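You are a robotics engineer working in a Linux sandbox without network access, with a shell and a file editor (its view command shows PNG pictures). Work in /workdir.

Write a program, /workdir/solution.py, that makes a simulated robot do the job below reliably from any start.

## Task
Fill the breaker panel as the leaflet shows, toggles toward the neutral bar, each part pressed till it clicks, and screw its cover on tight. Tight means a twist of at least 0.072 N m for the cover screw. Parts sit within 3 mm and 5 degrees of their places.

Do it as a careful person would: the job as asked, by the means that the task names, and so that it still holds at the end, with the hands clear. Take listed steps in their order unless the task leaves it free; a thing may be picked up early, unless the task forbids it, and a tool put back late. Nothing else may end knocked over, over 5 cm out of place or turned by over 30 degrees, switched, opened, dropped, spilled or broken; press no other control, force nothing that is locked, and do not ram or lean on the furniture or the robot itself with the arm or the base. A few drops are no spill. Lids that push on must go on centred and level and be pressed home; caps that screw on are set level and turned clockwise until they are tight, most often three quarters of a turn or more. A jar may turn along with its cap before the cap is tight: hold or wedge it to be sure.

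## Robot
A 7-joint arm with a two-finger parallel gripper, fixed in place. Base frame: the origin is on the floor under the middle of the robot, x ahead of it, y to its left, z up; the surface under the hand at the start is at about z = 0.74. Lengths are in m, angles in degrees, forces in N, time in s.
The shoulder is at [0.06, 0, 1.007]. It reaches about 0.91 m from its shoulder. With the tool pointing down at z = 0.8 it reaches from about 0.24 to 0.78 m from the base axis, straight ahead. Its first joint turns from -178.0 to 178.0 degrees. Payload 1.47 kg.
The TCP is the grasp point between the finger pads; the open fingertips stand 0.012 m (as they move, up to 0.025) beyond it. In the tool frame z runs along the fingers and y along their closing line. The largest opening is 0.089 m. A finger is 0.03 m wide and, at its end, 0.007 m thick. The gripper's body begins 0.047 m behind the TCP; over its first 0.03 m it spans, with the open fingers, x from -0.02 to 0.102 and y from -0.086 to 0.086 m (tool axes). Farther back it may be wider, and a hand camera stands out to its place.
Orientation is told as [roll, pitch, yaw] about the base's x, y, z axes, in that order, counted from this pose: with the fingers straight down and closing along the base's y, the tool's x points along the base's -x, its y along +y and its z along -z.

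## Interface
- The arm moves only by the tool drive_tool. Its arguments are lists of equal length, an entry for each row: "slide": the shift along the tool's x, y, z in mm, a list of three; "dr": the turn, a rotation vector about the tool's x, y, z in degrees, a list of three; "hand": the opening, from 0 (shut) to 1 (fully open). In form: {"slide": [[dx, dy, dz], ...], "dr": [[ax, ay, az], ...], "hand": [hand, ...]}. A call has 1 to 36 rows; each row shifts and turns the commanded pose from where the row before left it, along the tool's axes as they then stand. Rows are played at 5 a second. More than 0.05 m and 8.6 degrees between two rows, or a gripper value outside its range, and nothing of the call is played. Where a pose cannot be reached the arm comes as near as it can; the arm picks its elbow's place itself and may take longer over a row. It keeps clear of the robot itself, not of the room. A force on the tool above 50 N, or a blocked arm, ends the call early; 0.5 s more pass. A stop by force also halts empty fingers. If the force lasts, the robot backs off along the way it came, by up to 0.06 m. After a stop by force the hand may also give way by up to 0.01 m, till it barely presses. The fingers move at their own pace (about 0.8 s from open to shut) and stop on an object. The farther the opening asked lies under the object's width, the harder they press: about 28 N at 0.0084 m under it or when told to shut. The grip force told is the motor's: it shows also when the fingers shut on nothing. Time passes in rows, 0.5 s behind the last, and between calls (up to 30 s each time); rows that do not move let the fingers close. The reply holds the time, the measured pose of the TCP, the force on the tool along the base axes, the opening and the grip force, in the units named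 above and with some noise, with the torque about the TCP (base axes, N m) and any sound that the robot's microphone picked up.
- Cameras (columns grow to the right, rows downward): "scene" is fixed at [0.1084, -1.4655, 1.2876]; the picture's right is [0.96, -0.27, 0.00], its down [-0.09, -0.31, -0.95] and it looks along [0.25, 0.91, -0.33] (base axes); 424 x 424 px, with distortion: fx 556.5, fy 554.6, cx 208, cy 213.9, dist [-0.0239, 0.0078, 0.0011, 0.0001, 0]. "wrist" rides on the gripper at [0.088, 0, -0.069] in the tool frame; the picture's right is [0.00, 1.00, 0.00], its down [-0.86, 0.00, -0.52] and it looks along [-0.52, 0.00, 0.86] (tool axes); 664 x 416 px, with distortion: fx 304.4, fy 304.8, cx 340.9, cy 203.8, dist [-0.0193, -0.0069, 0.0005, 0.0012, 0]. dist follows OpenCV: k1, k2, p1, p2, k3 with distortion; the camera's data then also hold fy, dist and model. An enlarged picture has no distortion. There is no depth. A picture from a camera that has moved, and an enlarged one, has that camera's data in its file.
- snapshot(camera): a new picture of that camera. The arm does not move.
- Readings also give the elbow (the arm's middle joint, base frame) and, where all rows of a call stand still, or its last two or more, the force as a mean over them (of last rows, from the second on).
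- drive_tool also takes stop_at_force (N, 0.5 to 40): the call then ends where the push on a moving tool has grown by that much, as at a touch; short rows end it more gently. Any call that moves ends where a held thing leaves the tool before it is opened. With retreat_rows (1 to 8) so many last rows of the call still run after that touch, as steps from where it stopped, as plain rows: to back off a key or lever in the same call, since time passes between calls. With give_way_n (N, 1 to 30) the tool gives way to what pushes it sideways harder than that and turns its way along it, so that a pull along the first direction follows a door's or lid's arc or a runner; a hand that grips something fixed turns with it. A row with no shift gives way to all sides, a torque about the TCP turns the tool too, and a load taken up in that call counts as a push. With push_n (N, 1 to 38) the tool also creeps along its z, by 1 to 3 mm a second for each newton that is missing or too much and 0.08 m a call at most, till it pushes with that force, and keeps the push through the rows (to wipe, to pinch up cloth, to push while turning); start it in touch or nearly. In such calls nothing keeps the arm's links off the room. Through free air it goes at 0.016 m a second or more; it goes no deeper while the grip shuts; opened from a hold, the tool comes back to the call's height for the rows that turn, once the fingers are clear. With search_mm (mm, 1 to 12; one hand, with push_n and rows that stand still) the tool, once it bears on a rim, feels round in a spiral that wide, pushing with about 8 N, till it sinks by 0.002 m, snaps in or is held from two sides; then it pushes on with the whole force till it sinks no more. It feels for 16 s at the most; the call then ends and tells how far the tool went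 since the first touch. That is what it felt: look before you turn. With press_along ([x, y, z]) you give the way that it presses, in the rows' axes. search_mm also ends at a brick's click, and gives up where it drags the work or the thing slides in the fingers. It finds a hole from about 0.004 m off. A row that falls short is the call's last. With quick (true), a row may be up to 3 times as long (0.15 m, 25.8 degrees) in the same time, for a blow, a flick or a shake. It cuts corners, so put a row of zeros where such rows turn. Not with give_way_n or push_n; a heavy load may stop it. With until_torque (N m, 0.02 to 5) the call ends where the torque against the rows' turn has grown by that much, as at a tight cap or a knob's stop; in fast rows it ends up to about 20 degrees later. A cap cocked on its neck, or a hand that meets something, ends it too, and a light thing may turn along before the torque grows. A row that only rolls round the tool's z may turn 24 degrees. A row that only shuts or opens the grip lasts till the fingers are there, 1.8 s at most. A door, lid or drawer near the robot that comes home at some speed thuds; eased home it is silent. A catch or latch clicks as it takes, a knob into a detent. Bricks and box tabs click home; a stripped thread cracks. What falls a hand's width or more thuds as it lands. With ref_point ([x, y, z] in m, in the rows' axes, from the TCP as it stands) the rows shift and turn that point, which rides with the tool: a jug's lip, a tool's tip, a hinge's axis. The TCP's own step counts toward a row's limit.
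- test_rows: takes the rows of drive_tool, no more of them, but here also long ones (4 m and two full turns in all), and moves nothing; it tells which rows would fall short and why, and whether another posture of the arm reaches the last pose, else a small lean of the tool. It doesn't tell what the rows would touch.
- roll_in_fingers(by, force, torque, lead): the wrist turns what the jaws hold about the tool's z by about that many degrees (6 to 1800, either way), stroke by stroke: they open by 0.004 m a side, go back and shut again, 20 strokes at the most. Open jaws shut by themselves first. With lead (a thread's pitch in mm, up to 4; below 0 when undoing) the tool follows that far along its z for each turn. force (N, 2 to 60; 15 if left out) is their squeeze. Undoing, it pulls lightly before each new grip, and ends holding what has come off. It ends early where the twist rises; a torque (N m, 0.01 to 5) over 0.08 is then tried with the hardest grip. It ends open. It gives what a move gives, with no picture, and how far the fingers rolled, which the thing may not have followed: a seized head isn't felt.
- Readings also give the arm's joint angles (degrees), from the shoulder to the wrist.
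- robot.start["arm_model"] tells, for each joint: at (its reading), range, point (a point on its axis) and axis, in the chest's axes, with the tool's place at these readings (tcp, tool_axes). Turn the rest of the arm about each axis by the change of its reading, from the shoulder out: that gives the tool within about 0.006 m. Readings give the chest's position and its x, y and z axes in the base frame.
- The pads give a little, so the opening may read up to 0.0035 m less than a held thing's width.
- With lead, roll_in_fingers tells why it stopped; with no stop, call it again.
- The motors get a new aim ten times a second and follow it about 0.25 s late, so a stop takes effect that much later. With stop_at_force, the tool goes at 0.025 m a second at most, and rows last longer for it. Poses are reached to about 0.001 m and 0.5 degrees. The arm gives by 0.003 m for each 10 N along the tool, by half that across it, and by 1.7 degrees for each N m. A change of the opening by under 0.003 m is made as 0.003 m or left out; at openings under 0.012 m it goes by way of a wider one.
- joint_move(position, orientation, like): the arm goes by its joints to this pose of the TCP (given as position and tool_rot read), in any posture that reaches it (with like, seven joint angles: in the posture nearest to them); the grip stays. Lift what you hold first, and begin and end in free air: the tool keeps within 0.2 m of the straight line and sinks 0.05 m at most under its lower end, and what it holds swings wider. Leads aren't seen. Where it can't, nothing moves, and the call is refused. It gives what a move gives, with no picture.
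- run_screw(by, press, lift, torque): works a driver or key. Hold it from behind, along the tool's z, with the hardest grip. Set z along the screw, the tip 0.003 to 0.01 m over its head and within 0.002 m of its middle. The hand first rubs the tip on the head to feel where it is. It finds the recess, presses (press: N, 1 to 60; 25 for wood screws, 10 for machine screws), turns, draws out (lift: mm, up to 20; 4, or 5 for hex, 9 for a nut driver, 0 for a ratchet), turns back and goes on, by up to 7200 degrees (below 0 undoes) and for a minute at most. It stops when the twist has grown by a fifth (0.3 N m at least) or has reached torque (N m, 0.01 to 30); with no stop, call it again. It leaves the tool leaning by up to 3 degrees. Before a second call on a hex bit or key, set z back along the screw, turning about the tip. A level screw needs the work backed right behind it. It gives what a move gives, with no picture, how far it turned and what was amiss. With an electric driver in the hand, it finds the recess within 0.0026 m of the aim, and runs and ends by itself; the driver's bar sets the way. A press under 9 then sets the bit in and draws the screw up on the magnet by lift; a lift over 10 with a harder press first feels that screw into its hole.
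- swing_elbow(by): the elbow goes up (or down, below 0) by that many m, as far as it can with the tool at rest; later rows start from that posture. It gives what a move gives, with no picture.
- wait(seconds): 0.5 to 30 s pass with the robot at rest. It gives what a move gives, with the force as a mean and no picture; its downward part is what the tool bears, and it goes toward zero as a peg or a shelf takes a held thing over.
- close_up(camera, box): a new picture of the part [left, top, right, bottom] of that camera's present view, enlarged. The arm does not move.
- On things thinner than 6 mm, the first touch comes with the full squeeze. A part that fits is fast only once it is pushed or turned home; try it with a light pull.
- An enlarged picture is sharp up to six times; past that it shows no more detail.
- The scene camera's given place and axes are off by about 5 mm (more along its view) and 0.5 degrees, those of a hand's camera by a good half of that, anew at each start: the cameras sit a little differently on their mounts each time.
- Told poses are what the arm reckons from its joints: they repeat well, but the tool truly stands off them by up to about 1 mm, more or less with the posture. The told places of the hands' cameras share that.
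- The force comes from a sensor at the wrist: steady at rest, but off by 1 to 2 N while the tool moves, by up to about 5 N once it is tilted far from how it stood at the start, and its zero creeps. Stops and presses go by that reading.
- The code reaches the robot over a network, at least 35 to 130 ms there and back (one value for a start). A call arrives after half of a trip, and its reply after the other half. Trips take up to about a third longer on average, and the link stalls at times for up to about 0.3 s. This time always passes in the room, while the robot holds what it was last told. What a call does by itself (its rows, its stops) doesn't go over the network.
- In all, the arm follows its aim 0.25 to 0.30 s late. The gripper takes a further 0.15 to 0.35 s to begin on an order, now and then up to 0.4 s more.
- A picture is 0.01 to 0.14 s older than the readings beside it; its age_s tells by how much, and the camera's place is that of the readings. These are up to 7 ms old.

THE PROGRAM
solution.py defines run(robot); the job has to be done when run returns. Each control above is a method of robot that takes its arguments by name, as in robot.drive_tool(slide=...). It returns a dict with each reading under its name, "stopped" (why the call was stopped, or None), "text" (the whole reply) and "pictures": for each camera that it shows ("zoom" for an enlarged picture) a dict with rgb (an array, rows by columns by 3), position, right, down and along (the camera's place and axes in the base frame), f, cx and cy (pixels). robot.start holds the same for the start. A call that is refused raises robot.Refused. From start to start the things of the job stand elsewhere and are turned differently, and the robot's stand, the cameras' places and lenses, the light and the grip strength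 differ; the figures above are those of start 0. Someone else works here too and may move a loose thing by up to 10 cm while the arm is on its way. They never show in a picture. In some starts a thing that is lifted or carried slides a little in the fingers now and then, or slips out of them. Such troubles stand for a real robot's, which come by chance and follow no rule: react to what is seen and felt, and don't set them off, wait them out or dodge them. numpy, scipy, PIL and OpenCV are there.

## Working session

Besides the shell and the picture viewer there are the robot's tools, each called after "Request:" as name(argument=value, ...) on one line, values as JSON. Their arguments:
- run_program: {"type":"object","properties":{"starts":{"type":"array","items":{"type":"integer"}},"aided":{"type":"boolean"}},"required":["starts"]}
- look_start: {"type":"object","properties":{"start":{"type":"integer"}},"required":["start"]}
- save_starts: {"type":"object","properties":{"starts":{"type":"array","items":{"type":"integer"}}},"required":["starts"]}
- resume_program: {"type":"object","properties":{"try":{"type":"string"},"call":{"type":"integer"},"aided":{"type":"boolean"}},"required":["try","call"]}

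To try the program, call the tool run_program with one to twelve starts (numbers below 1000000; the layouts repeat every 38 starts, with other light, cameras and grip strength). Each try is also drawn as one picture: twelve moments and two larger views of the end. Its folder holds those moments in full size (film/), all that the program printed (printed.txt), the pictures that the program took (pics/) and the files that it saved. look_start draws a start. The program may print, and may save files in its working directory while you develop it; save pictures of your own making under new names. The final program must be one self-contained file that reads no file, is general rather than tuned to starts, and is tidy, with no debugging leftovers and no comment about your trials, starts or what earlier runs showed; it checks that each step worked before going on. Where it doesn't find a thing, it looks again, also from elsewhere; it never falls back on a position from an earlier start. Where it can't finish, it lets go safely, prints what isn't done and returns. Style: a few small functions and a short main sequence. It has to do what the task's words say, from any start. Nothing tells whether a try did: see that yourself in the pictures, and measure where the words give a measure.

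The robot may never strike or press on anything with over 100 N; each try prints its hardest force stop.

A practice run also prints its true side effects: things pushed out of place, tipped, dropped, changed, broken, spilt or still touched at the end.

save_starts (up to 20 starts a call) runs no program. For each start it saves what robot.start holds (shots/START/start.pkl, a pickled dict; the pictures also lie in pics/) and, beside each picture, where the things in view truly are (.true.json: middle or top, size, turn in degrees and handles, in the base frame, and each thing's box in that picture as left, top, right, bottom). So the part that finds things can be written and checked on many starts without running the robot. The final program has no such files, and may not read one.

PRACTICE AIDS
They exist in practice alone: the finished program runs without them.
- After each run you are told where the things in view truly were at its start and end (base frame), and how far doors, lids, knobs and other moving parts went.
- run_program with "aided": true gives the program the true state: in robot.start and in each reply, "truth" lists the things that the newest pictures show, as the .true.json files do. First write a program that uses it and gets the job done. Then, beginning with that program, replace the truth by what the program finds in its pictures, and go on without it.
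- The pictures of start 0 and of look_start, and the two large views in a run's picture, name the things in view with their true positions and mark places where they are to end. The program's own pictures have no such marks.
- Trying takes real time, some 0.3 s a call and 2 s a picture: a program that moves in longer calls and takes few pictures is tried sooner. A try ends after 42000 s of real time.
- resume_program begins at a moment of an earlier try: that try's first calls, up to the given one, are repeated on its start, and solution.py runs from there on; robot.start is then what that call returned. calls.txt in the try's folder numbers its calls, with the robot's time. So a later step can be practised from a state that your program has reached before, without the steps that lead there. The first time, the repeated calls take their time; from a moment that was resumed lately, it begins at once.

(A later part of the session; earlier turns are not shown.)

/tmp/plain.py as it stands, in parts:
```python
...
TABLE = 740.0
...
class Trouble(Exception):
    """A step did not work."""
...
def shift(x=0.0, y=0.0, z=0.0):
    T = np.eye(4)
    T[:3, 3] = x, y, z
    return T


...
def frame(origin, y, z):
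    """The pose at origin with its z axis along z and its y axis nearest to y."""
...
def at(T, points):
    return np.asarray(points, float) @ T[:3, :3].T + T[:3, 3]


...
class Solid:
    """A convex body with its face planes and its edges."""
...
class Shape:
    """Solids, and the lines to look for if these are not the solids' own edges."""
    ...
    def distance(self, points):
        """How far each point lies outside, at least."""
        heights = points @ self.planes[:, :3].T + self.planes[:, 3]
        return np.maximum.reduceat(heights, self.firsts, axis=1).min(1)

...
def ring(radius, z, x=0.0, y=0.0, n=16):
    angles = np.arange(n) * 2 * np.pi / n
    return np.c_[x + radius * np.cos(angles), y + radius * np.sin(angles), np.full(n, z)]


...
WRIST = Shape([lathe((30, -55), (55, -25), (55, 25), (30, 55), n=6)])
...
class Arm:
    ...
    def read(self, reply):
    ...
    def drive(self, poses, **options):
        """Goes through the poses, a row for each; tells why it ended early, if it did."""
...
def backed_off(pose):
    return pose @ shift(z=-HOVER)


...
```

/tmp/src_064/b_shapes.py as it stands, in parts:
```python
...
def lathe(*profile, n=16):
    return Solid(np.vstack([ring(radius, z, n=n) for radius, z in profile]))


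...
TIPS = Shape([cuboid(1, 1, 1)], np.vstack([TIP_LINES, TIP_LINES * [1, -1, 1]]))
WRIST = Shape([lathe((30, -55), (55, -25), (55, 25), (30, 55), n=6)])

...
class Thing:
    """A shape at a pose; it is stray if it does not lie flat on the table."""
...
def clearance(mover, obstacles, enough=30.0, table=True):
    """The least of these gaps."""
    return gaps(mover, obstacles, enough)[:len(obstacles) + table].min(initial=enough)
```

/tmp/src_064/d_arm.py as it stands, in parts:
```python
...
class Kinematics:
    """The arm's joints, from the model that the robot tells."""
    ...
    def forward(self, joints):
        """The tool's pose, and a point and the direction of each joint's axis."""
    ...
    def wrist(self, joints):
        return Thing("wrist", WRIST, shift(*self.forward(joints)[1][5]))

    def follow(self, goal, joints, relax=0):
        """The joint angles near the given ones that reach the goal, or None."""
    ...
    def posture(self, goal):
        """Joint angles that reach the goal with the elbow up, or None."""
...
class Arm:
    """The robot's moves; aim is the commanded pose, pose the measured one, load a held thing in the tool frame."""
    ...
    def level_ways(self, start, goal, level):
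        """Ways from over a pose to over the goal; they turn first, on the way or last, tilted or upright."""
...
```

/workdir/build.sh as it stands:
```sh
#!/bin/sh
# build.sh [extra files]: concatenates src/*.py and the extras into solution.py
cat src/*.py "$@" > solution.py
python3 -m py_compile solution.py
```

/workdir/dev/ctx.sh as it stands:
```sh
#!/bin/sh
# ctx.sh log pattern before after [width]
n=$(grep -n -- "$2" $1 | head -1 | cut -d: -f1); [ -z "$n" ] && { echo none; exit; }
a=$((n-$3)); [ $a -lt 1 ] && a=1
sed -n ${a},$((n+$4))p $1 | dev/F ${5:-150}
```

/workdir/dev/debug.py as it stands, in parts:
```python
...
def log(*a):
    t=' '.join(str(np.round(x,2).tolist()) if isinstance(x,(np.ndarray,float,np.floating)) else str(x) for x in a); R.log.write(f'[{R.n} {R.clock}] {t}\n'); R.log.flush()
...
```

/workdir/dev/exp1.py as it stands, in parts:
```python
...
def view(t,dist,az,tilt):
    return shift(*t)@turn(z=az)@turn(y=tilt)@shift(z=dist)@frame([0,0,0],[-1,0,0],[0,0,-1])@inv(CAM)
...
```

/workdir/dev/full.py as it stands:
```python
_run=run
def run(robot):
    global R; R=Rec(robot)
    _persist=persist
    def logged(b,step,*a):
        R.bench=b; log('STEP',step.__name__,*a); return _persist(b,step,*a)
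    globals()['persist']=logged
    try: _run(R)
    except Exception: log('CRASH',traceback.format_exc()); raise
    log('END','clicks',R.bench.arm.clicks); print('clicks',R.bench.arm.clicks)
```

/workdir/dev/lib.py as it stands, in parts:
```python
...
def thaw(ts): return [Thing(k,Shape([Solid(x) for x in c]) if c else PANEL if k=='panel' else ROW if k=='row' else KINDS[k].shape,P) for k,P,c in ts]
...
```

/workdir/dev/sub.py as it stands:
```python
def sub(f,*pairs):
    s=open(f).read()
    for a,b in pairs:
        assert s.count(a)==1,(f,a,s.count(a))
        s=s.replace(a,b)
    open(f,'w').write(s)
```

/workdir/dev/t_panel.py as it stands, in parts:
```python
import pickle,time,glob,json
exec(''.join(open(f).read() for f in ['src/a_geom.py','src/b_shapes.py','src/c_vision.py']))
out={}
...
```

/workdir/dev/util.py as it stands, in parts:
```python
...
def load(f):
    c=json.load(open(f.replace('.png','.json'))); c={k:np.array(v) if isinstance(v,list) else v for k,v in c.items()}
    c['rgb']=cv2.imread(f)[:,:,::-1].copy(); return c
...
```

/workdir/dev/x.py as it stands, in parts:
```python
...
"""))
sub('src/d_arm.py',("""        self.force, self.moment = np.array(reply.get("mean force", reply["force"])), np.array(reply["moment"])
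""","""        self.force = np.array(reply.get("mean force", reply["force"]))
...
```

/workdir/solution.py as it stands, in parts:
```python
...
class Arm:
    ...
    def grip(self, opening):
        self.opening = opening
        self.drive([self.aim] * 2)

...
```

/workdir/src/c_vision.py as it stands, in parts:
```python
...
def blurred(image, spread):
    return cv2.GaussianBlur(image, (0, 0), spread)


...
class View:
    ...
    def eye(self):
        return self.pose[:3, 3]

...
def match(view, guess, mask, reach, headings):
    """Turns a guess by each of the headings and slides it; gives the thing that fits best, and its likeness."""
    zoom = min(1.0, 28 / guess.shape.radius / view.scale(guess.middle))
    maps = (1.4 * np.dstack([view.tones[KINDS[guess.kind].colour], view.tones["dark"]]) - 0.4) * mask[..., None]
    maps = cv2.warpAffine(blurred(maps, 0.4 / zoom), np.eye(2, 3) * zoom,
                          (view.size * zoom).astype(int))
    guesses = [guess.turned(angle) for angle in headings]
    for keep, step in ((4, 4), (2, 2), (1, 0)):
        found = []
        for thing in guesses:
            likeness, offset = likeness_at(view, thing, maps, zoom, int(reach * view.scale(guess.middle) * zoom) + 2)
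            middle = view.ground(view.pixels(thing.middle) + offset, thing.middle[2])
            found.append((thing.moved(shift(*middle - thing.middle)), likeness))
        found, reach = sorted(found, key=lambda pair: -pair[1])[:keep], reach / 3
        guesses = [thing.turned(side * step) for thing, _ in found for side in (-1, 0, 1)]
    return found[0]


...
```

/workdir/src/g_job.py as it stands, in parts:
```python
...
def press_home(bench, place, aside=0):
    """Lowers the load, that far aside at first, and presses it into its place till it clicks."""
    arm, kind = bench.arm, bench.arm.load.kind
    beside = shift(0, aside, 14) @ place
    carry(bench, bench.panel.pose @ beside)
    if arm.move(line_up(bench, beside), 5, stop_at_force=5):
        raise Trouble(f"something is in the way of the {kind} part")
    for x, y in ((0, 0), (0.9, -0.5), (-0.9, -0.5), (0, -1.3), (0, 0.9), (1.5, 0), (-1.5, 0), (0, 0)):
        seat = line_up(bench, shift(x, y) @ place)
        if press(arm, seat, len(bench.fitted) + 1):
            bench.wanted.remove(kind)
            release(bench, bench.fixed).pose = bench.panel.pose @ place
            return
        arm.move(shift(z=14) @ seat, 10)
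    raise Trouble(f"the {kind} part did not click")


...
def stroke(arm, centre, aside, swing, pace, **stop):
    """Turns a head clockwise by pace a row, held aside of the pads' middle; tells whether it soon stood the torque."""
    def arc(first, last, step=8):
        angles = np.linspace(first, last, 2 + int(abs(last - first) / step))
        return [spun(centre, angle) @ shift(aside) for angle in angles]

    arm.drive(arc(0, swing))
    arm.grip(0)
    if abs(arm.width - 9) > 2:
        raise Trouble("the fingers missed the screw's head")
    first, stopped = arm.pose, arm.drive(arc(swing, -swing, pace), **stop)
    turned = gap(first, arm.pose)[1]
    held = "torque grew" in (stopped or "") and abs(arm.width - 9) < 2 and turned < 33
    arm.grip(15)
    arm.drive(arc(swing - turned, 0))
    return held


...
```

```bash
cd /workdir && cat > /tmp/t4.py <<'E'
exec(open('/workdir/dev/lib.py').read())
out=pickle.load(open('/tmp/wr.pkl','rb'))
seen=set()
for run,n,le,F,q,e in out:
    if F[2,3]<835 and run not in seen:
        best=min((o for o in out if o[0]==run),key=lambda o:o[3][2,3]); seen.add(run)
        print(run,best[1],'height',round(best[3][2,3]-TABLE),'down in wrist',(-best[3][2,:3]).round(2))
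for name,NEW in dict(a=Shape([Solid(np.vstack([ring(40,45,n=6),ring(45,-45,n=6),ring(35,-80,y=-50,n=6),ring(45,0,y=-170,n=6)]))]),
   b=Shape([Solid(np.vstack([ring(30,55,n=6),ring(55,25,n=6),ring(55,-25,n=6),ring(40,-78,y=-45,n=6),[[0,-200,0]]]))])).items():
    print(name,len(NEW.points))
    res=collections.defaultdict(lambda:[99,99,99,0]); L=[]
    for run,n,le,F,q,e in out:
        new=NEW.distance(q).min() if len(q) else 99; tab=at(F,NEW.corners)[:,2].min()-TABLE
        old=min(WRIST.distance(q@F[:3,:3].T).min() if len(q) else 99,F[2,3]-55-TABLE)
        if le: L.append(round(new))
        elif min(new,tab)<12: r=res[run[5:]]; r[0]=min(r[0],round(new)); r[1]=min(r[1],round(tab)); r[2]=min(r[2],round(old)); r[3]+=1
    print(L,dict(res))
E
python3 /tmp/t4.py
```

```text
runs/051_start20 388 height 79 down in wrist [-0.05  0.81 -0.59]
runs/051_start26 410 height 83 down in wrist [0.35 0.93 0.11]
runs/052_start115 231 height 85 down in wrist [0.13 0.96 0.24]
runs/052_start121 201 height 83 down in wrist [-0.03  0.99 -0.16]
runs/052_start123 330 height 69 down in wrist [-0.36  0.88 -0.31]
runs/052_start58 357 height 86 down in wrist [-0.1   0.67 -0.74]
runs/054_start123 376 height 73 down in wrist [-0.34  0.89 -0.31]
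runs/054_start155 326 height 92 down in wrist [-0.    0.29 -0.96]
runs/054_start159 240 height 83 down in wrist [-0.03  0.99 -0.16]
runs/054_start64 325 height 70 down in wrist [-0.22  0.47 -0.86]
runs/059_start123 325 height 69 down in wrist [-0.36  0.88 -0.31]
runs/059_start152 243 height 86 down in wrist [0.33 0.88 0.34]
runs/059_start159 185 height 83 down in wrist [-0.03  0.99 -0.16]
runs/059_start203 374 height 79 down in wrist [-0.29  0.27 -0.92]
runs/062_start228 136 height 84 down in wrist [0.1  0.99 0.02]
runs/062_start229 308 height 90 down in wrist [-0.02  0.36 -0.93]
runs/062_start231 360 height 93 down in wrist [ 0.07  0.27 -0.96]
runs/064_start231 350 height 81 down in wrist [-0.02  0.27 -0.96]
runs/064_start237 106 height 84 down in wrist [0.31 0.94 0.12]
runs/064_start238 363 height 90 down in wrist [-0.29  0.84 -0.46]
runs/064_start239 57 height 67 down in wrist [-0.3   0.64  0.71]
runs/064_start241 427 height 80 down in wrist [-0.26  0.29 -0.92]
runs/065_start243 230 height 57 down in wrist [-0.36  0.49 -0.79]
runs/065_start247 293 height 75 down in wrist [ 0.15  0.98 -0.12]
a 544
[8, 8, 4, 2, 7, 2, 2, 8, 1] {'052_start133': [11, 55, 7, 2], '054_start64': [32, 7, 14, 2], '059_start203': [99, 6, 24, 2], '064_start231': [99, 9, 26, 2], '064_start239': [71, 7, 12, 2], '064_start241': [99, 7, 25, 2], '065_start243': [99, -5, 2, 5], '065_start247': [8, 59, 40, 2]}
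b 657
[6, 8, 3, 1, 7, 2, 2, 7, -1] {'052_start123': [99, 9, 14, 1], '052_start133': [9, 48, 7, 2], '054_start64': [22, 3, 14, 2], '059_start123': [99, 9, 14, 1], '059_start203': [99, 4, 24, 2], '064_start231': [99, 9, 26, 2], '064_start239': [60, 7, 12, 2], '064_start241': [99, 6, 25, 2], '065_start243': [99, -6, 2, 5], '065_start247': [8, 57, 40, 2]}
```

```bash
cd /workdir && cat dev/sub.py && python3 - <<'E'
exec(open('/workdir/dev/sub.py').read())
sub('src/b_shapes.py',('''WRIST = Shape([lathe((30, -55), (55, -25), (55, 25), (30, 55), n=6)])''',
'''# The forearm's end: y runs along it, z along the wrist's hinge.
WRIST = Shape([Solid(np.vstack([ring(radius, z, y=y, n=5)
                                for radius, y, z in ((48, 0, 48), (48, 0, -45), (38, -55, -80), (45, -170, 0))]))])'''))
sub('src/d_arm.py',('''        return Thing("wrist", WRIST, shift(*self.forward(joints)[1][5]))''',
'''        _, points, axes = self.forward(joints)
        return Thing("wrist", WRIST, frame(points[5], axes[4], axes[5]))'''))
E
cat > /tmp/t5.py <<'E'
exec(open('/workdir/dev/lib.py').read())
import re
st=pickle.load(open('shots/0/start.pkl','rb')); K=Kinematics(st)
out=pickle.load(open('/tmp/wr.pkl','rb'))
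print(len(WRIST.points),[round(WRIST.distance(q).min()) for run,n,le,F,q,e in out if le])
print({run[5:] for run,n,le,F,q,e in out if not le and min(WRIST.distance(q).min() if len(q) else 99,at(F,WRIST.corners)[:,2].min()-TABLE)<10})
def row(run,n):
    l=[l for l in open(f'runs/{run}/log.txt') if l.startswith(f'  {n} ')][0]
    return np.radians(eval(re.search(r' J(\[[^]]*\])',l).group(1))),l
for run,n in (('065_start247',215),('051_start24',417),('052_start62',541)):
    V=pickle.load(open(f'runs/{run}/views.pkl','rb')); d=[v for v in V if v['n']<=n][-1]; ts=thaw(d['things'])
    n0=[v for v in V if v['n']<=n][-2]['n']+2
    J0,l=row(run,n0); J1,_=row(run,n); print(l[:110])
    a=Arm.__new__(Arm); a.kinematics=K; a.joints=J0; a.aim=K.forward(J0)[0]; a.width=72; a.load=thaw(d['load'])[0]
    goal=K.forward(J1)[0]; goals=[goal,backed_off(goal)]
    for way in a.level_ways(a.aim,goal,40):
        j=J0; cl=[]
        for p in way+goals:
            j=K.follow(p,j)
            if j is None: break
            cl.append(clearance(K.wrist(j),ts))
        print(None if j is None else (np.degrees(j).round().tolist(),np.round(cl[-2:]).tolist()),end=' ')
    print('\n actual',np.degrees(J1).round(),'posture',np.degrees(K.posture(goal)).round(),clearance(K.wrist(K.posture(goal)),ts))
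E
python3 /tmp/t5.py
```

```text
def sub(f,*pairs):
    s=open(f).read()
    for a,b in pairs:
        assert s.count(a)==1,(f,a,s.count(a))
        s=s.replace(a,b)
    open(f,'w').write(s)
491 [5, 7, 2, 3, 5, 2, 2, 6, -1]
{'065_start243', '052_start133', '059_start203', '065_start247', '064_start231', '064_start241', '054_start64', '064_start239'}
  209 467.1 drive2  [293.7, 28.2, 770.0] [0.0, -15.2, 142.6] F[-0.04, 0.0, 0.11] M[-0.01, -0.01, -0.01] w72.0 
None None ([-22.0, 94.0, 67.0, 68.0, -172.0, -41.0, 72.0], [14.0, 17.0]) None ([21.0, 73.0, -16.0, 75.0, -76.0, -80.0, 35.0], [-14.0, -7.0]) ([-44.0, 93.0, 72.0, 114.0, -12.0, 16.0, -94.0], [-16.0, -15.0]) None None None None None None 
 actual [ -29.   91.   71.  106.    9.   11. -109.] posture [  18.   49.    8.   99.  101.   59. -150.] 30.0
  412 840.8 drive2  [634.0, 220.4, 770.0] [0.0, -15.2, -149.9] F[-0.23, -1.05, 0.22] M[0.13, -0.03, -0.03] w72
([-38.0, 80.0, 64.0, 86.0, 18.0, 45.0, -113.0], [13.0, 28.0]) ([-32.0, 71.0, 52.0, 85.0, 36.0, 49.0, -123.0], [29.0, 30.0]) ([-39.0, 83.0, 67.0, 86.0, 12.0, 44.0, -110.0], [7.0, 21.0]) ([-35.0, 76.0, 58.0, 85.0, 27.0, 47.0, -119.0], [21.0, 30.0]) None None None None None None None None 
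 actual [ -30.   87.   67.   82.   12.   38. -110.] posture [  -4.   62.   22.   77.   72.   61. -135.] 30.0
  536 1060.8 drive2  [632.0, 220.7, 769.8] [-0.2, -15.0, -150.1] F[1.8, -0.32, 0.86] M[0.09, 0.22, -0.05] w72.
([-38.0, 81.0, 63.0, 86.0, 18.0, 45.0, -113.0], [6.0, 21.0]) ([-32.0, 72.0, 53.0, 85.0, 35.0, 49.0, -122.0], [22.0, 30.0]) ([-39.0, 84.0, 66.0, 86.0, 12.0, 44.0, -109.0], [2.0, 15.0]) ([-35.0, 76.0, 58.0, 85.0, 27.0, 46.0, -118.0], [15.0, 29.0]) None None None None None None None None 
 actual [ -30.   87.   66.   82.   13.   38. -110.] posture [  -4.   63.   22.   77.   71.   61. -135.] 30.0
```

```bash
cd /workdir && sed -i 's/(38, -55, -80)/(38, -55, -86)/' src/b_shapes.py && python3 - <<'E'
exec(open('/workdir/dev/sub.py').read())
sub('src/g_job.py',('''    arm.drive(arc(swing - turned, 0))
    return held''','''    if arm.drive(arc(swing - turned, 0)):
        raise Trouble("the fingers have caught on the screw's head")
    return held'''))
E
cat dev/t_mc.py | cut -c1-220
```

```text
import os; os.environ['OMP_NUM_THREADS']=os.environ['OPENBLAS_NUM_THREADS']='1'
exec(open('/workdir/dev/t_sw.py').read().split("if __name__")[0])
import multiprocessing as mp
def first_bench(run):
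    for d in pickle.load(open(f'runs/{run}/views.pkl','rb')):
        if 'clear_box' in d['who']: return bench_at(run,d['n'],0)
class Swept(Exception): pass
def sweep(b,s):
    for m, grip, way, strokes in sorted(sweeps(b, s), key=lambda option: b.rng.uniform(0, 5) - option[0])[:1500]:
        if all(has_access(b, shift(*way * share), grip, b.obstacles(s), 1.0) for share in (0, 1, 0.7, 0.4, 0.2)): raise Swept(way,strokes)
    raise Swept(None,0)
def job(a):
    run,seed=a; b=first_bench(run); rng=np.random.default_rng(seed); out=[]
    order=['bar',*LEAFLET_ORDER,'cover','screw','screw']
    for k in order:
        c=[t for t in b.loose if t.kind==k]
        if not c: continue
        t=sorted(c,key=lambda t:np.linalg.norm(t.middle[:2]))[0]; b.loose.remove(t)
        for _ in range(50):
            u=t.turned(rng.uniform(0,360)).moved(shift(*rng.uniform(-40,40,2)*(seed%2)))
            if clearance(u,b.obstacles(),30,False)>8 and inset(b.table,u.middle[None])[0]>u.shape.radius: t=u; break
        b.loose.append(t); t0=time.process_time(); seq=''; p0=t.middle.round()[:2].tolist(); far=0
        for n in range(7):
            try: g,goal=next_move(b,t)
            except Swept as e:
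                way,st=e.args
                if way is None: seq+='X'; break
                seq+='s' if st==1 else 'd'; t.pose=shift(*way)@t.pose; continue
            if goal is None: seq+='.'; break
            seq+='m' if b.arm.could_glide(t.pose@g.pose,goal.pose@g.pose) else 'A'; far=max(far,np.linalg.norm(goal.middle-t.middle))
            b.loose.remove(t); t=settled(goal); b.loose.append(t)
        b.loose.remove(t); out.append((run,seed,k,p0,seq,round(far),round(time.process_time()-t0)))
    return out
if __name__=='__main__':
    runs=[r.split('/')[-1] for r in sorted(glob.glob('runs/049_*')+glob.glob('runs/051_*'))]
    with mp.Pool(int(sys.argv[1])) as p: R=sum(p.map(job,[(r,s) for r in runs for s in eval(sys.argv[2])],1),[])
    pickle.dump(R,open('/tmp/mc.pkl','wb'))
    import collections
    print(sorted(collections.Counter((k if k in('bar','screw','cover') else 'brk',s) for _,_,k,_,s,_,_ in R).items()))
    print('far',np.percentile([r[5] for r in R if r[5]],[50,75,90,100]),'cpu',np.percentile([r[6] for r in R],[50,75,90,100]))
    for r in R:
        if 'X' in r[4] or 'A' in r[4] or '.' not in r[4]: print(r)
```

```bash
cd /workdir; timeout 280 python3 dev/t_mc.py 2 '[0]' | cut -c1-700; mv src /tmp/src_new; cp -r /tmp/src_064 src; timeout 280 python3 dev/t_mc.py 2 '[0]' | cut -c1-700; rm -r src; mv /tmp/src_new src; diff -r src /tmp/src_064 | wc -l
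```

```text
[(('bar', 'mm.'), 17), (('bar', 'mmm.'), 1), (('bar', 'smm.'), 2), (('brk', '.'), 5), (('brk', 'X'), 1), (('brk', 'm.'), 108), (('brk', 'mm.'), 26), (('cover', '.'), 20), (('screw', '.'), 20), (('screw', 'm.'), 18)]
far [169.  268.  340.8 722. ] cpu [ 0.  1.  2. 13.]
('051_start24', 0, 'green', [590.0, -221.0], 'X', 0, 5)
[(('bar', 'mm.'), 17), (('bar', 'mmm.'), 1), (('bar', 'smm.'), 2), (('brk', '.'), 5), (('brk', 'X'), 1), (('brk', 'm.'), 108), (('brk', 'mm.'), 26), (('cover', '.'), 20), (('screw', '.'), 20), (('screw', 'm.'), 18)]
far [169.  268.  340.8 722. ] cpu [ 0.  1.  2. 12.]
('051_start24', 0, 'green', [590.0, -221.0], 'X', 0, 6)
19
```

```bash
cd /workdir && ./build.sh dev/debug.py dev/full.py && cp -r src /tmp/src_066
```

```text
(no output)
```

Request:
run_program(starts=[247,62,253,254,255,266,267,268,269,270])

```text
start 247: the program ran to its end; ended at 2275 s after 1103 calls; force stops 0; side effects: none; picture: runs/066_start247/film.png
truly, at the start (base frame, m): panel cover middle [0.436, 0.362, 0.75], turned -55.0 degrees; fifteen amp breaker middle [0.295, -0.089, 0.752], turned 14.0 degrees; twenty amp breaker middle [0.339, -0.379, 0.752], turned 97.0 degrees; thirty amp breaker middle [0.614, -0.117, 0.752], turned -6.0 degrees; blank filler middle [0.324, -0.252, 0.752], turned 165.0 degrees; twenty amp breaker middle [0.502, -0.293, 0.752], turned -143.0 degrees; fifteen amp breaker middle [0.441, -0.172, 0.752], turned 69.0 degrees; twenty amp breaker middle [0.291, 0.029, 0.752], turned 142.0 degrees; neutral bar middle [0.626, 0.286, 0.746], turned 76.0 degrees; cover screw middle [0.416, -0.262, 0.744], turned -7.0 degrees; cover screw middle [0.436, -0.42, 0.744], turned -129.0 degrees
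truly, at the end (base frame, m): panel cover middle [0.46, 0.02, 0.802], turned -90.0 degrees; fifteen amp breaker middle [0.485, 0.096, 0.782], turned -90.0 degrees; twenty amp breaker middle [0.485, -0.005, 0.782], turned -90.0 degrees; thirty amp breaker middle [0.485, 0.045, 0.782], turned -90.0 degrees; blank filler middle [0.485, 0.02, 0.777], turned 90.0 degrees; twenty amp breaker middle [0.485, -0.056, 0.782], turned -90.0 degrees; fifteen amp breaker middle [0.485, -0.031, 0.782], turned -90.0 degrees; twenty amp breaker middle [0.485, 0.071, 0.782], turned -90.0 degrees; cover screw middle [0.485, 0.129, 0.79], turned 68.0 degrees; cover screw middle [0.485, -0.089, 0.79], turned -137.0 degrees; cross screwdriver middle [0.625, -0.287, 0.755], turned -90.0 degrees; breaker panel leaflet middle [0.794, -0.06, 0.873], turned -89.0 degrees
Trouble: the bar part has slipped out.
Trouble: the red part has slipped out.
Trouble: the green part has slipped out.
Trouble: the blue part has slipped out.
Trouble: the red part has slipped out.
Trouble: the screw part has slipped out.
The panel is filled and closed.
clicks 8

start 62: the program ran to its end; ended at 2291 s after 1088 calls; force stops 1, the hardest at 50 N; side effects: none; picture: runs/066_start62/film.png
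truly, at the start (base frame, m): panel cover middle [0.448, 0.329, 0.75], turned 162.0 degrees; fifteen amp breaker middle [0.657, -0.064, 0.752], turned -165.0 degrees; twenty amp breaker middle [0.354, -0.078, 0.752], turned -133.0 degrees; thirty amp breaker middle [0.59, -0.219, 0.752], turned -126.0 degrees; blank filler middle [0.53, -0.459, 0.752], turned 9.0 degrees; twenty amp breaker middle [0.422, -0.188, 0.752], turned -94.0 degrees; fifteen amp breaker middle [0.419, -0.483, 0.752], turned -28.0 degrees; twenty amp breaker middle [0.665, 0.104, 0.752], turned -169.0 degrees; neutral bar middle [0.631, 0.237, 0.746], turned 85.0 degrees; cover screw middle [0.434, -0.264, 0.744], turned -147.0 degrees; cover screw middle [0.341, -0.34, 0.743], turned -115.0 degrees; cross screwdriver middle [0.631, -0.229, 0.755], turned -103.0 degrees
truly, at the end (base frame, m): panel cover middle [0.51, 0.02, 0.802], turned -90.0 degrees; fifteen amp breaker middle [0.535, -0.031, 0.782], turned -90.0 degrees; twenty amp breaker middle [0.535, 0.071, 0.782], turned -90.0 degrees; thirty amp breaker middle [0.535, 0.045, 0.782], turned -90.0 degrees; blank filler middle [0.535, 0.02, 0.777], turned -90.0 degrees; twenty amp breaker middle [0.535, -0.005, 0.782], turned -90.0 degrees; fifteen amp breaker middle [0.535, 0.096, 0.782], turned -90.0 degrees; twenty amp breaker middle [0.535, -0.056, 0.782], turned -90.0 degrees; cover screw middle [0.535, 0.129, 0.79], turned 95.0 degrees; cover screw middle [0.535, -0.089, 0.79], turned -118.0 degrees; cross screwdriver middle [0.631, -0.229, 0.755], turned -103.0 degrees; breaker panel leaflet middle [0.828, -0.015, 0.873], turned -89.0 degrees
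Trouble: the bar part has slipped out.
Trouble: something is in the way to the red part.
Trouble: the green part could not be gripped where it lay.
Trouble: the red part has slipped out.
Trouble: the red part has slipped out.
Trouble: row 1 steps farther than a row can; nothing moved.
The panel is filled and closed.
clicks 8

start 253: the program ran to its end; ended at 1925 s after 892 calls; force stops 0; side effects: none; picture: runs/066_start253/film.png
truly, at the start (base frame, m): panel cover middle [0.416, 0.224, 0.75], turned 13.0 degrees; fifteen amp breaker middle [0.668, -0.299, 0.752], turned -11.0 degrees; twenty amp breaker middle [0.669, -0.183, 0.752], turned -138.0 degrees; thirty amp breaker middle [0.366, -0.014, 0.776], turned -37.0 degrees; blank filler middle [0.485, -0.313, 0.752], turned 153.0 degrees; twenty amp breaker middle [0.414, -0.6, 0.752], turned -119.0 degrees; fifteen amp breaker middle [0.381, -0.439, 0.752], turned 34.0 degrees; twenty amp breaker middle [0.343, -0.256, 0.752], turned 65.0 degrees; neutral bar middle [0.66, 0.085, 0.746], turned -37.0 degrees; cover screw middle [0.678, -0.393, 0.744], turned -149.0 degrees; cover screw middle [0.659, -0.521, 0.744], turned 148.0 degrees
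truly, at the end (base frame, m): panel cover middle [0.511, -0.08, 0.802], turned -90.0 degrees; fifteen amp breaker middle [0.535, -0.131, 0.782], turned -90.0 degrees; twenty amp breaker middle [0.535, -0.105, 0.782], turned -90.0 degrees; thirty amp breaker middle [0.535, -0.055, 0.782], turned -90.0 degrees; blank filler middle [0.535, -0.08, 0.777], turned -90.0 degrees; twenty amp breaker middle [0.535, -0.156, 0.782], turned -90.0 degrees; fifteen amp breaker middle [0.535, -0.004, 0.782], turned -90.0 degrees; twenty amp breaker middle [0.535, -0.029, 0.782], turned -90.0 degrees; cover screw middle [0.535, 0.029, 0.79], turned 97.0 degrees; cover screw middle [0.535, -0.189, 0.79], turned -140.0 degrees; cross screwdriver middle [0.61, -0.37, 0.755], turned -90.0 degrees; breaker panel leaflet middle [0.842, -0.112, 0.873], turned -92.0 degrees
Trouble: the screw part could not be gripped where it lay.
The panel is filled and closed.
clicks 8

start 254: the program ran to its end; ended at 1778 s after 842 calls; force stops 0; side effects: none; picture: runs/066_start254/film.png
truly, at the start (base frame, m): panel cover middle [0.467, 0.36, 0.75], turned 113.0 degrees; fifteen amp breaker middle [0.433, -0.414, 0.752], turned 125.0 degrees; twenty amp breaker middle [0.527, -0.25, 0.752], turned 124.0 degrees; thirty amp breaker middle [0.318, -0.346, 0.752], turned 18.0 degrees; blank filler middle [0.426, -0.335, 0.752], turned -78.0 degrees; twenty amp breaker middle [0.31, -0.127, 0.752], turned 18.0 degrees; fifteen amp breaker middle [0.376, 0.059, 0.752], turned 149.0 degrees; twenty amp breaker middle [0.664, -0.137, 0.752], turned -41.0 degrees; neutral bar middle [0.644, 0.142, 0.746], turned 145.0 degrees; cover screw middle [0.373, -0.204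, 0.743], turned 179.0 degrees; cover screw middle [0.348, -0.428, 0.743], turned 99.0 degrees; cross screwdriver middle [0.642, -0.348, 0.755], turned -96.0 degrees
truly, at the end (base frame, m): panel cover middle [0.51, -0.03, 0.802], turned -90.0 degrees; fifteen amp breaker middle [0.535, -0.081, 0.782], turned -90.0 degrees; twenty amp breaker middle [0.535, -0.055, 0.782], turned -90.0 degrees; thirty amp breaker middle [0.535, -0.005, 0.782], turned -90.0 degrees; blank filler middle [0.535, -0.03, 0.777], turned -90.0 degrees; twenty amp breaker middle [0.535, 0.021, 0.782], turned -90.0 degrees; fifteen amp breaker middle [0.535, 0.046, 0.782], turned -90.0 degrees; twenty amp breaker middle [0.535, -0.106, 0.782], turned -90.0 degrees; cover screw middle [0.535, 0.079, 0.79], turned 98.0 degrees; cover screw middle [0.535, -0.139, 0.79], turned -88.0 degrees; cross screwdriver middle [0.642, -0.348, 0.755], turned -96.0 degrees; breaker panel leaflet middle [0.847, -0.024, 0.873], turned -92.0 degrees
The panel is filled and closed.
clicks 8

start 255: the program ran to its end; ended at 2001 s after 943 calls; force stops 0; side effects: none; picture: runs/066_start255/film.png
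truly, at the start (base frame, m): panel cover middle [0.236, 0.594, 0.75], turned -82.0 degrees; fifteen amp breaker middle [0.559, 0.127, 0.752], turned -17.0 degrees; twenty amp breaker middle [0.53, 0.011, 0.752], turned 165.0 degrees; thirty amp breaker middle [0.419, 0.105, 0.752], turned -85.0 degrees; blank filler middle [0.801, -0.014, 0.752], turned 121.0 degrees; twenty amp breaker middle [0.583, 0.269, 0.776], turned 139.0 degrees; fifteen amp breaker middle [0.674, 0.097, 0.752], turned 35.0 degrees; twenty amp breaker middle [0.298, 0.264, 0.752], turned -16.0 degrees; cover screw middle [0.782, 0.096, 0.743], turned -139.0 degrees; cover screw middle [0.727, -0.064, 0.744], turned -26.0 degrees
truly, at the end (base frame, m): panel cover middle [0.453, 0.339, 0.802], turned -45.0 degrees; fifteen amp breaker middle [0.416, 0.411, 0.782], turned -45.0 degrees; twenty amp breaker middle [0.524, 0.303, 0.782], turned -45.0 degrees; thirty amp breaker middle [0.452, 0.375, 0.782], turned -45.0 degrees; blank filler middle [0.47, 0.357, 0.777], turned -45.0 degrees; twenty amp breaker middle [0.434, 0.393, 0.782], turned -45.0 degrees; fifteen amp breaker middle [0.506, 0.321, 0.782], turned -45.0 degrees; twenty amp breaker middle [0.488, 0.339, 0.782], turned -45.0 degrees; cover screw middle [0.547, 0.28, 0.79], turned -65.0 degrees; cover screw middle [0.393, 0.434, 0.79], turned 125.0 degrees; cross screwdriver middle [0.725, 0.262, 0.755], turned -32.0 degrees; breaker panel leaflet middle [0.743, 0.501, 0.873], turned -38.0 degrees
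Trouble: the views of the panel do not agree.
Trouble: no bar part is in sight.
Trouble: no bar part is in sight.
The panel is filled and closed.
clicks 8

start 266: the program ran to its end; ended at 1893 s after 875 calls; force stops 0; side effects: none; picture: runs/066_start266/film.png
truly, at the start (base frame, m): panel cover middle [0.521, 0.219, 0.75], turned 71.0 degrees; fifteen amp breaker middle [0.463, -0.371, 0.752], turned 20.0 degrees; twenty amp breaker middle [0.658, -0.102, 0.752], turned -25.0 degrees; thirty amp breaker middle [0.609, -0.637, 0.752], turned -41.0 degrees; blank filler middle [0.411, -0.581, 0.752], turned -123.0 degrees; twenty amp breaker middle [0.337, -0.219, 0.752], turned 91.0 degrees; fifteen amp breaker middle [0.364, -0.097, 0.752], turned 52.0 degrees; twenty amp breaker middle [0.664, -0.237, 0.752], turned -109.0 degrees; neutral bar middle [0.702, 0.13, 0.746], turned -94.0 degrees; cover screw middle [0.569, -0.298, 0.743], turned -3.0 degrees; cover screw middle [0.344, -0.341, 0.743], turned 116.0 degrees
truly, at the end (base frame, m): panel cover middle [0.51, -0.13, 0.802], turned -90.0 degrees; fifteen amp breaker middle [0.535, -0.181, 0.782], turned -90.0 degrees; twenty amp breaker middle [0.535, -0.155, 0.782], turned -90.0 degrees; thirty amp breaker middle [0.535, -0.105, 0.782], turned -90.0 degrees; blank filler middle [0.535, -0.13, 0.777], turned -90.0 degrees; twenty amp breaker middle [0.535, -0.079, 0.782], turned -90.0 degrees; fifteen amp breaker middle [0.535, -0.054, 0.782], turned -90.0 degrees; twenty amp breaker middle [0.535, -0.206, 0.782], turned -90.0 degrees; cover screw middle [0.535, -0.021, 0.79], turned 98.0 degrees; cover screw middle [0.535, -0.239, 0.79], turned -111.0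 degrees; cross screwdriver middle [0.642, -0.418, 0.755], turned -108.0 degrees; breaker panel leaflet middle [0.842, -0.043, 0.873], turned -88.0 degrees
Trouble: the fingers missed the red part.
The panel is filled and closed.
clicks 8

start 267: the program ran to its end; ended at 1823 s after 858 calls; force stops 0; side effects: none; picture: runs/066_start267/film.png
truly, at the start (base frame, m): panel cover middle [0.2, 0.489, 0.75], turned -12.0 degrees; fifteen amp breaker middle [0.86, 0.024, 0.752], turned -24.0 degrees; twenty amp breaker middle [0.673, 0.122, 0.752], turned 129.0 degrees; thirty amp breaker middle [0.554, 0.055, 0.752], turned 17.0 degrees; blank filler middle [0.759, -0.076, 0.752], turned 90.0 degrees; twenty amp breaker middle [0.732, -0.13, 0.752], turned -110.0 degrees; fifteen amp breaker middle [0.422, 0.141, 0.752], turned 152.0 degrees; twenty amp breaker middle [0.742, 0.303, 0.752], turned 89.0 degrees; neutral bar middle [0.4, 0.666, 0.746], turned -92.0 degrees; cover screw middle [0.571, 0.145, 0.744], turned -149.0 degrees; cover screw middle [0.677, 0.087, 0.744], turned 24.0 degrees
truly, at the end (base frame, m): panel cover middle [0.488, 0.305, 0.802], turned -45.0 degrees; fifteen amp breaker middle [0.542, 0.286, 0.782], turned -45.0 degrees; twenty amp breaker middle [0.47, 0.358, 0.782], turned -45.0 degrees; thirty amp breaker middle [0.488, 0.34, 0.782], turned -45.0 degrees; blank filler middle [0.506, 0.322, 0.777], turned -45.0 degrees; twenty amp breaker middle [0.524, 0.304, 0.782], turned -45.0 degrees; fifteen amp breaker middle [0.452, 0.376, 0.782], turned -45.0 degrees; twenty amp breaker middle [0.56, 0.268, 0.782], turned -45.0 degrees; cover screw middle [0.429, 0.399, 0.79], turned 125.0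 degrees; cover screw middle [0.583, 0.245, 0.79], turned -94.0 degrees; cross screwdriver middle [0.756, 0.166, 0.755], turned -44.0 degrees; breaker panel leaflet middle [0.737, 0.54, 0.873], turned -45.0 degrees
Trouble: no screw part is in sight.
The panel is filled and closed.
clicks 8

start 268: the program ran to its end; ended at 1839 s after 965 calls; force stops 0; side effects: none; picture: runs/066_start268/film.png
truly, at the start (base frame, m): panel cover middle [0.745, 0.141, 0.75], turned -50.0 degrees; fifteen amp breaker middle [0.365, -0.279, 0.752], turned 67.0 degrees; twenty amp breaker middle [0.666, -0.282, 0.752], turned 42.0 degrees; thirty amp breaker middle [0.241, -0.302, 0.752], turned -50.0 degrees; blank filler middle [0.458, -0.201, 0.77], turned 46.0 degrees; twenty amp breaker middle [0.169, -0.394, 0.752], turned -6.0 degrees; fifteen amp breaker middle [0.287, -0.185, 0.752], turned 9.0 degrees; twenty amp breaker middle [0.386, -0.099, 0.752], turned 84.0 degrees; neutral bar middle [0.825, -0.079, 0.746], turned -63.0 degrees; cover screw middle [0.333, -0.362, 0.743], turned -30.0 degrees; cover screw middle [0.461, -0.372, 0.744], turned -117.0 degrees; cross screwdriver middle [0.49, -0.441, 0.755], turned -120.0 degrees
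truly, at the end (base frame, m): panel cover middle [0.587, -0.135, 0.802], turned -135.0 degrees; fifteen amp breaker middle [0.569, -0.188, 0.782], turned -135.0 degrees; twenty amp breaker middle [0.551, -0.206, 0.782], turned -135.0 degrees; thirty amp breaker middle [0.623, -0.134, 0.782], turned -135.0 degrees; blank filler middle [0.605, -0.152, 0.777], turned -135.0 degrees; twenty amp breaker middle [0.587, -0.17, 0.782], turned -135.0 degrees; fifteen amp breaker middle [0.658, -0.098, 0.782], turned -135.0 degrees; twenty amp breaker middle [0.64, -0.116, 0.782], turned -135.0 degrees; cover screw middle [0.528, -0.229, 0.79], turned -131.0 degrees; cross screwdriver middle [0.49, -0.441, 0.755], turned -120.0 degrees; breaker panel leaflet middle [0.86, -0.326, 0.873], turned -136.0 degrees
The panel is filled and closed.
clicks 8

start 269: the program ran to its end; ended at 1889 s after 934 calls; force stops 0; side effects: none; picture: runs/066_start269/film.png
truly, at the start (base frame, m): panel cover middle [0.084, 0.614, 0.75], turned 137.0 degrees; fifteen amp breaker middle [0.488, 0.514, 0.752], turned 9.0 degrees; twenty amp breaker middle [0.403, 0.256, 0.752], turned -61.0 degrees; thirty amp breaker middle [0.554, 0.277, 0.752], turned -174.0 degrees; blank filler middle [0.268, 0.324, 0.77], turned 42.0 degrees; twenty amp breaker middle [0.737, 0.12, 0.752], turned -153.0 degrees; fifteen amp breaker middle [0.516, 0.14, 0.752], turned -121.0 degrees; twenty amp breaker middle [0.322, 0.209, 0.752], turned 89.0 degrees; neutral bar middle [0.312, 0.673, 0.746], turned -41.0 degrees; cover screw middle [0.529, 0.178, 0.743], turned 45.0 degrees; cover screw middle [0.473, 0.208, 0.743], turned -79.0 degrees
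truly, at the end (base frame, m): panel cover middle [0.347, 0.445, 0.802], turned -45.0 degrees; fifteen amp breaker middle [0.4, 0.427, 0.782], turned -45.0 degrees; twenty amp breaker middle [0.382, 0.445, 0.782], turned -45.0 degrees; thirty amp breaker middle [0.346, 0.481, 0.782], turned -45.0 degrees; blank filler middle [0.364, 0.463, 0.777], turned -45.0 degrees; twenty amp breaker middle [0.418, 0.409, 0.782], turned -45.0 degrees; fifteen amp breaker middle [0.31, 0.517, 0.782], turned -45.0 degrees; twenty amp breaker middle [0.328, 0.499, 0.782], turned -45.0 degrees; cover screw middle [0.441, 0.386, 0.79], turned 51.0 degrees; cover screw middle [0.287, 0.54, 0.79], turned 130.0 degrees; cross screwdriver middle [0.663, 0.326, 0.755], turned -51.0 degrees; breaker panel leaflet middle [0.598, 0.658, 0.873], turned -49.0 degrees
Trouble: no screw part is in sight.
Trouble: the screw does not stand in its hole.
The panel is filled and closed.
clicks 8

start 270: the program ran to its end; ended at 3074 s after 1335 calls; force stops 0; side effects: none; picture: runs/066_start270/film.png
truly, at the start (base frame, m): panel cover middle [0.448, 0.37, 0.75], turned 30.0 degrees; fifteen amp breaker middle [0.413, -0.287, 0.752], turned -85.0 degrees; twenty amp breaker middle [0.29, -0.027, 0.752], turned -16.0 degrees; thirty amp breaker middle [0.294, -0.152, 0.752], turned -11.0 degrees; blank filler middle [0.508, -0.543, 0.752], turned 108.0 degrees; twenty amp breaker middle [0.296, -0.435, 0.752], turned -75.0 degrees; fifteen amp breaker middle [0.63, -0.523, 0.752], turned -77.0 degrees; twenty amp breaker middle [0.61, -0.168, 0.752], turned 14.0 degrees; neutral bar middle [0.586, 0.107, 0.746], turned 112.0 degrees; cover screw middle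 [0.27, -0.262, 0.743], turned 159.0 degrees; cover screw middle [0.528, -0.189, 0.747], turned -66.0 degrees; cross screwdriver middle [0.615, -0.336, 0.755], turned -86.0 degrees
truly, at the end (base frame, m): panel cover middle [0.461, -0.08, 0.802], turned -90.0 degrees; fifteen amp breaker middle [0.485, -0.004, 0.782], turned -90.0 degrees; twenty amp breaker middle [0.485, -0.029, 0.782], turned -90.0 degrees; thirty amp breaker middle [0.485, -0.055, 0.782], turned -90.0 degrees; blank filler middle [0.485, -0.08, 0.777], turned -90.0 degrees; twenty amp breaker middle [0.485, -0.105, 0.782], turned -90.0 degrees; fifteen amp breaker middle [0.485, -0.131, 0.782], turned -90.0 degrees; twenty amp breaker middle [0.485, -0.156, 0.782], turned -90.0 degrees; cover screw middle [0.485, 0.029, 0.79], turned 97.0 degrees; cover screw middle [0.485, -0.189, 0.79], turned -62.0 degrees; cross screwdriver middle [0.615, -0.336, 0.755], turned -86.0 degrees; breaker panel leaflet middle [0.78, -0.008, 0.873], turned -94.0 degrees
Trouble: the screw part could not be gripped where it lay.
Trouble: the fingers missed the screw part.
Trouble: the screw part could not be gripped where it lay.
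Trouble: the screw part could not be gripped where it lay.
Trouble: the fingers missed the screw part.
Trouble: the screw part could not be gripped where it lay.
Trouble: the bar part has slipped out.
Trouble: the white part has slipped out.
Trouble: the red part has slipped out.
Trouble: the red part has slipped out.
The panel is filled and closed.
clicks 8
```

```bash
cd /workdir; grep -c leant runs/066_*/log.txt | tr '\n' ' '; echo; grep -h head_height runs/066_*/log.txt | awk '{printf "%s ",$NF}'; echo; dev/ctx.sh runs/066_start62/log.txt 'refused drive' 5 1 200; grep -n -E 'has_screw|set_screw|STEP tighten' runs/066_start269/log.txt | cut -c1-120; echo; grep -H 'passed its limit' runs/06[2456]_*/log.txt | sed 's/runs.//; s/.log.txt//' | dev/F 140
```

```text
runs/066_start247/log.txt:0 runs/066_start253/log.txt:0 runs/066_start254/log.txt:0 runs/066_start255/log.txt:0 runs/066_start266/log.txt:0 runs/066_start267/log.txt:0 runs/066_start268/log.txt:0 runs/066_start269/log.txt:0 runs/066_start270/log.txt:0 runs/066_start62/log.txt:0 
3.7 4.1 4.0 3.8 4.1 3.9 4.0 4.0 4.1 3.8 4.2 3.7 3.9 4.0 3.8 3.7 3.9 3.9 3.6 4.1 
  790 1653.4 drive14 {'ut': 0.072} [543.6, 135.7, 820.2] [-0.2, 0.4, -139.2] F[1.9, 1.9, 0.7] w8.8 
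  791 1654.9 drive2  [543.4, 135.3, 820.3] [-0.1, 0.4, -139.2] F[1.08, 1.04, 0.82] w14.4 
  792 1657.1 drive8  [535.1, 139.8, 820.2] [-0.1, 0.3, -89.9] F[1.2, 0.5, 0.8] w14.7 
  793 1657.9 drive8  [535.0, 139.5, 820.3] [0.0, 0.3, -90.0] F[0.8, 0.3, 0.5] w14.7 ['stopped in row 2
  794 1659.5 drive2  [535.5, 139.6, 820.2] [-0.1, 0.3, -90.0] F[1.23, 0.33, 0.59] w8.8 
   refused drive_tool row 1 steps farther than a row can; nothing moved
  795 1661.4 drive2  [535.5, 139.6, 820.2] [-0.1, 0.3, -90.0] F[1.07, 0.34, 0.6] w20.8 
409:[359 742.1] STEP set_screw 109.0
446:[398 810.0] has_screw True
447:[398 810.0] STEP set_screw -109.0
475:[441 873.2] has_screw False
509:[474 925.6] has_screw False
528:[504 971.7] has_screw False
578:[552 1075.7] has_screw True
579:[552 1075.7] STEP tighten 109.0
584:[556 1080.7] has_screw True
774:[744 1484.2] STEP tighten -109.0
779:[748 1488.2] has_screw True

062_start236:  2735 5530.7 drive26  [533.9, 79.9, 828.7] [0.4, 0.0, 89.9] F[1.9, 1.6, -1.9] w0.0 ['stopped in row 4
065_start247:  796 1639.0 drive8  [493.4, 137.1, 820.4] [0.1, -0.1, -138.8] F[-0.4, -0.7, -0.5] w14.8 ['stopped in row 1
066_start62:  793 1657.9 drive8  [535.0, 139.5, 820.3] [0.0, 0.3, -90.0] F[0.8, 0.3, 0.5] w14.7 ['stopped in row 2
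```

```bash
cd /workdir && grep -H 'passed its limit' runs/0[3-6]*/log.txt | sed 's/runs.//; s/.log.txt//; s/_start/_/' | sed -E 's/ M\[[^]]*\]//; s/ J\[[^]]*\]//; s/: the force on the tool passed its limit at/ /; s/\(the readings.*//; s/stop_at_force/saf/; s/stopped in//' | cut -c1-150 | tail -32
```

```text
030_18:  274 494.0 drive14 {'saf': 2.5} [484.8, -204.8, 819.1] [0.0, 73.1, -90.5] F[-1.4, -1.8, -2.8] w8.9 ['stops so far: 1, the hardest at 50 N', ' 
032_47:  154 272.2 drive13 {'until_torque': 0.07} [528.5, -144.1, 820.5] [-0.4, 0.0, 41.0] F[2.3, 0.2, 0.1] w8.8 ['stops so far: 1, the hardest at 50 
032_85:  133 224.4 drive2  [532.2, -140.8, 820.3] [-0.2, 0.2, 74.9] F[2.09, 0.12, 1.26] w14.8 ['stops so far: 1, the hardest at 50 N', ' row 2  50 N (
039_42:  278 581.7 drive2  [525.2, -169.6, 779.8] [-0.9, 15.4, -3.9] F[-1.17, 0.74, 1.69] w0.0 [' row 1  50 N 
039_46:  799 1572.2 drive2  [536.0, 83.4, 821.0] [0.0, 0.1, -105.3] F[-3.16, 0.18, -1.23] w9.2 [' row 1  50 N 
039_48:  546 1123.6 drive13 {'until_torque': 0.07} [493.0, 136.6, 819.8] [0.0, -0.2, -139.2] F[0.1, 0.0, -0.1] w8.7 [' row 13  50 N 
046_39:  359 728.6 drive17 {'saf': 8} [479.0, 294.6, 826.2] [-1.0, -0.2, -44.8] F[0.1, -0.4, -1.6] w11.9 [' row 17  50 N 
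049_77:  67 145.4 drive16  [460.3, 527.1, 831.7] [11.1, -56.7, 52.3] F[-1.7, 3.6, 1.1] w24.0 [' row 10  50 N 
049_77:[67 145.4] take TROUBLE the arm was stopped:  row 10  50 N 
049_94:  522 1054.5 drive14 {'until_torque': 0.072} [488.6, 39.8, 820.4] [0.1, 0.1, -109.4] F[0.9, -0.4, -0.1] w8.8 [' row 12  50 N 
052_59:  395 740.2 drive13 {'saf': 2.5} [457.5, 199.3, 769.2] [-0.1, -48.7, 0.1] F[-0.7, 0.7, -1.8] w72.0 [' row 13  50 N 
054_123:  248 512.2 joint0  [418.0, -159.9, 809.9] [8.6, 47.0, -175.1] F[-0.3, -4.8, 0.0] w0.0 ['stopped  81 N 
054_123:[248 512.2] survey TROUBLE the arm was stopped  81 N 
054_64:  394 841.9 drive7 {'saf': 5} [403.4, -288.1, 782.4] [0.1, -54.7, -60.0] F[2.1, -3.1, 0.0] w72.0 [' row 7  50 N 
054_64:  807 1640.5 drive14 {'until_torque': 0.072} [541.0, 89.8, 820.8] [-0.4, 0.1, -118.8] F[0.2, 0.3, 0.2] w8.7 [' row 12  50 N 
059_198:  575 1135.2 drive2  [542.8, 86.6, 820.3] [0.0, 0.0, -139.1] F[1.33, -0.85, 1.11] w14.7 [' row 1  50 N 
062_236:  2735 5530.7 drive26  [533.9, 79.9, 828.7] [0.4, 0.0, 89.9] F[1.9, 1.6, -1.9] w0.0 [' row 4  52 N 
065_247:  796 1639.0 drive8  [493.4, 137.1, 820.4] [0.1, -0.1, -138.8] F[-0.4, -0.7, -0.5] w14.8 [' row 1  50 N 
066_62:  793 1657.9 drive8  [535.0, 139.5, 820.3] [0.0, 0.3, -90.0] F[0.8, 0.3, 0.5] w14.7 [' row 2  50 N 
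```

```bash
cd /workdir && python3 - <<'E'
exec(open('/workdir/dev/sub.py').read())
sub('src/g_job.py',('''    if arm.drive(arc(swing - turned, 0)):
        raise Trouble("the fingers have caught on the screw's head")
    return held''','''    swivel(swing - turned, 0)
    return held'''),
('''    arm.drive(arc(0, swing))
    arm.grip(0)
''','''    def swivel(first, last):
        if arm.drive(arc(first, last)):
            raise Trouble("the fingers were stopped on their way round the screw")

    swivel(0, swing)
    arm.grip(0)
'''))
sub('src/c_vision.py',('''    maps = cv2.warpAffine(blurred(maps, 0.4 / zoom), np.eye(2, 3) * zoom,
                          (view.size * zoom).astype(int))''','''    maps = cv2.warpAffine(blurred(maps, 0.4 / zoom), np.eye(2, 3) * zoom, (view.size * zoom).astype(int))'''))
E
./build.sh && awk 'length > 120' solution.py; grep -n -E 'open\(|pickle|truth|import |print\(' solution.py; grep -n -A24 '^def stroke' solution.py; cp solution.py /tmp/solution_final.py
```

```text
5:import collections
6:import contextlib
7:import functools
8:import itertools
10:import cv2
11:import numpy as np
12:from scipy import ndimage
13:from scipy.optimize import least_squares
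14:from scipy.spatial import ConvexHull
15:from scipy.spatial.transform import Rotation
2030:            print(f"Trouble: {trouble}.")
2055:    print("Not done: " + "; ".join(step[0] for step in left) if left else "The panel is filled and closed.")
1947:def stroke(arm, centre, aside, swing, pace, **stop):
1948-    """Turns a head clockwise by pace a row, held aside of the pads' middle; tells whether it soon stood the torque."""
1949-    def arc(first, last, step=8):
1950-        angles = np.linspace(first, last, 2 + int(abs(last - first) / step))
1951-        return [spun(centre, angle) @ shift(aside) for angle in angles]
1952-
1953-    def swivel(first, last):
1954-        if arm.drive(arc(first, last)):
1955-            raise Trouble("the fingers were stopped on their way round the screw")
1956-
1957-    swivel(0, swing)
1958-    arm.grip(0)
1959-    if abs(arm.width - 9) > 2:
1960-        raise Trouble("the fingers missed the screw's head")
1961-    first, stopped = arm.pose, arm.drive(arc(swing, -swing, pace), **stop)
1962-    turned = gap(first, arm.pose)[1]
1963-    held = "torque grew" in (stopped or "") and abs(arm.width - 9) < 2 and turned < 33
1964-    arm.grip(15)
1965-    swivel(swing - turned, 0)
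1966-    return held
1967-
1968-
1969-def straddle(bench, y):
1970-    """Sets the fingertips on the cover round the screw at y; gives the pose that centres them, and x's outward sign."""
1971-    arm, hole = bench.arm, bench.panel.pose @ shift(0, y, LID + tip_reach(9))
```

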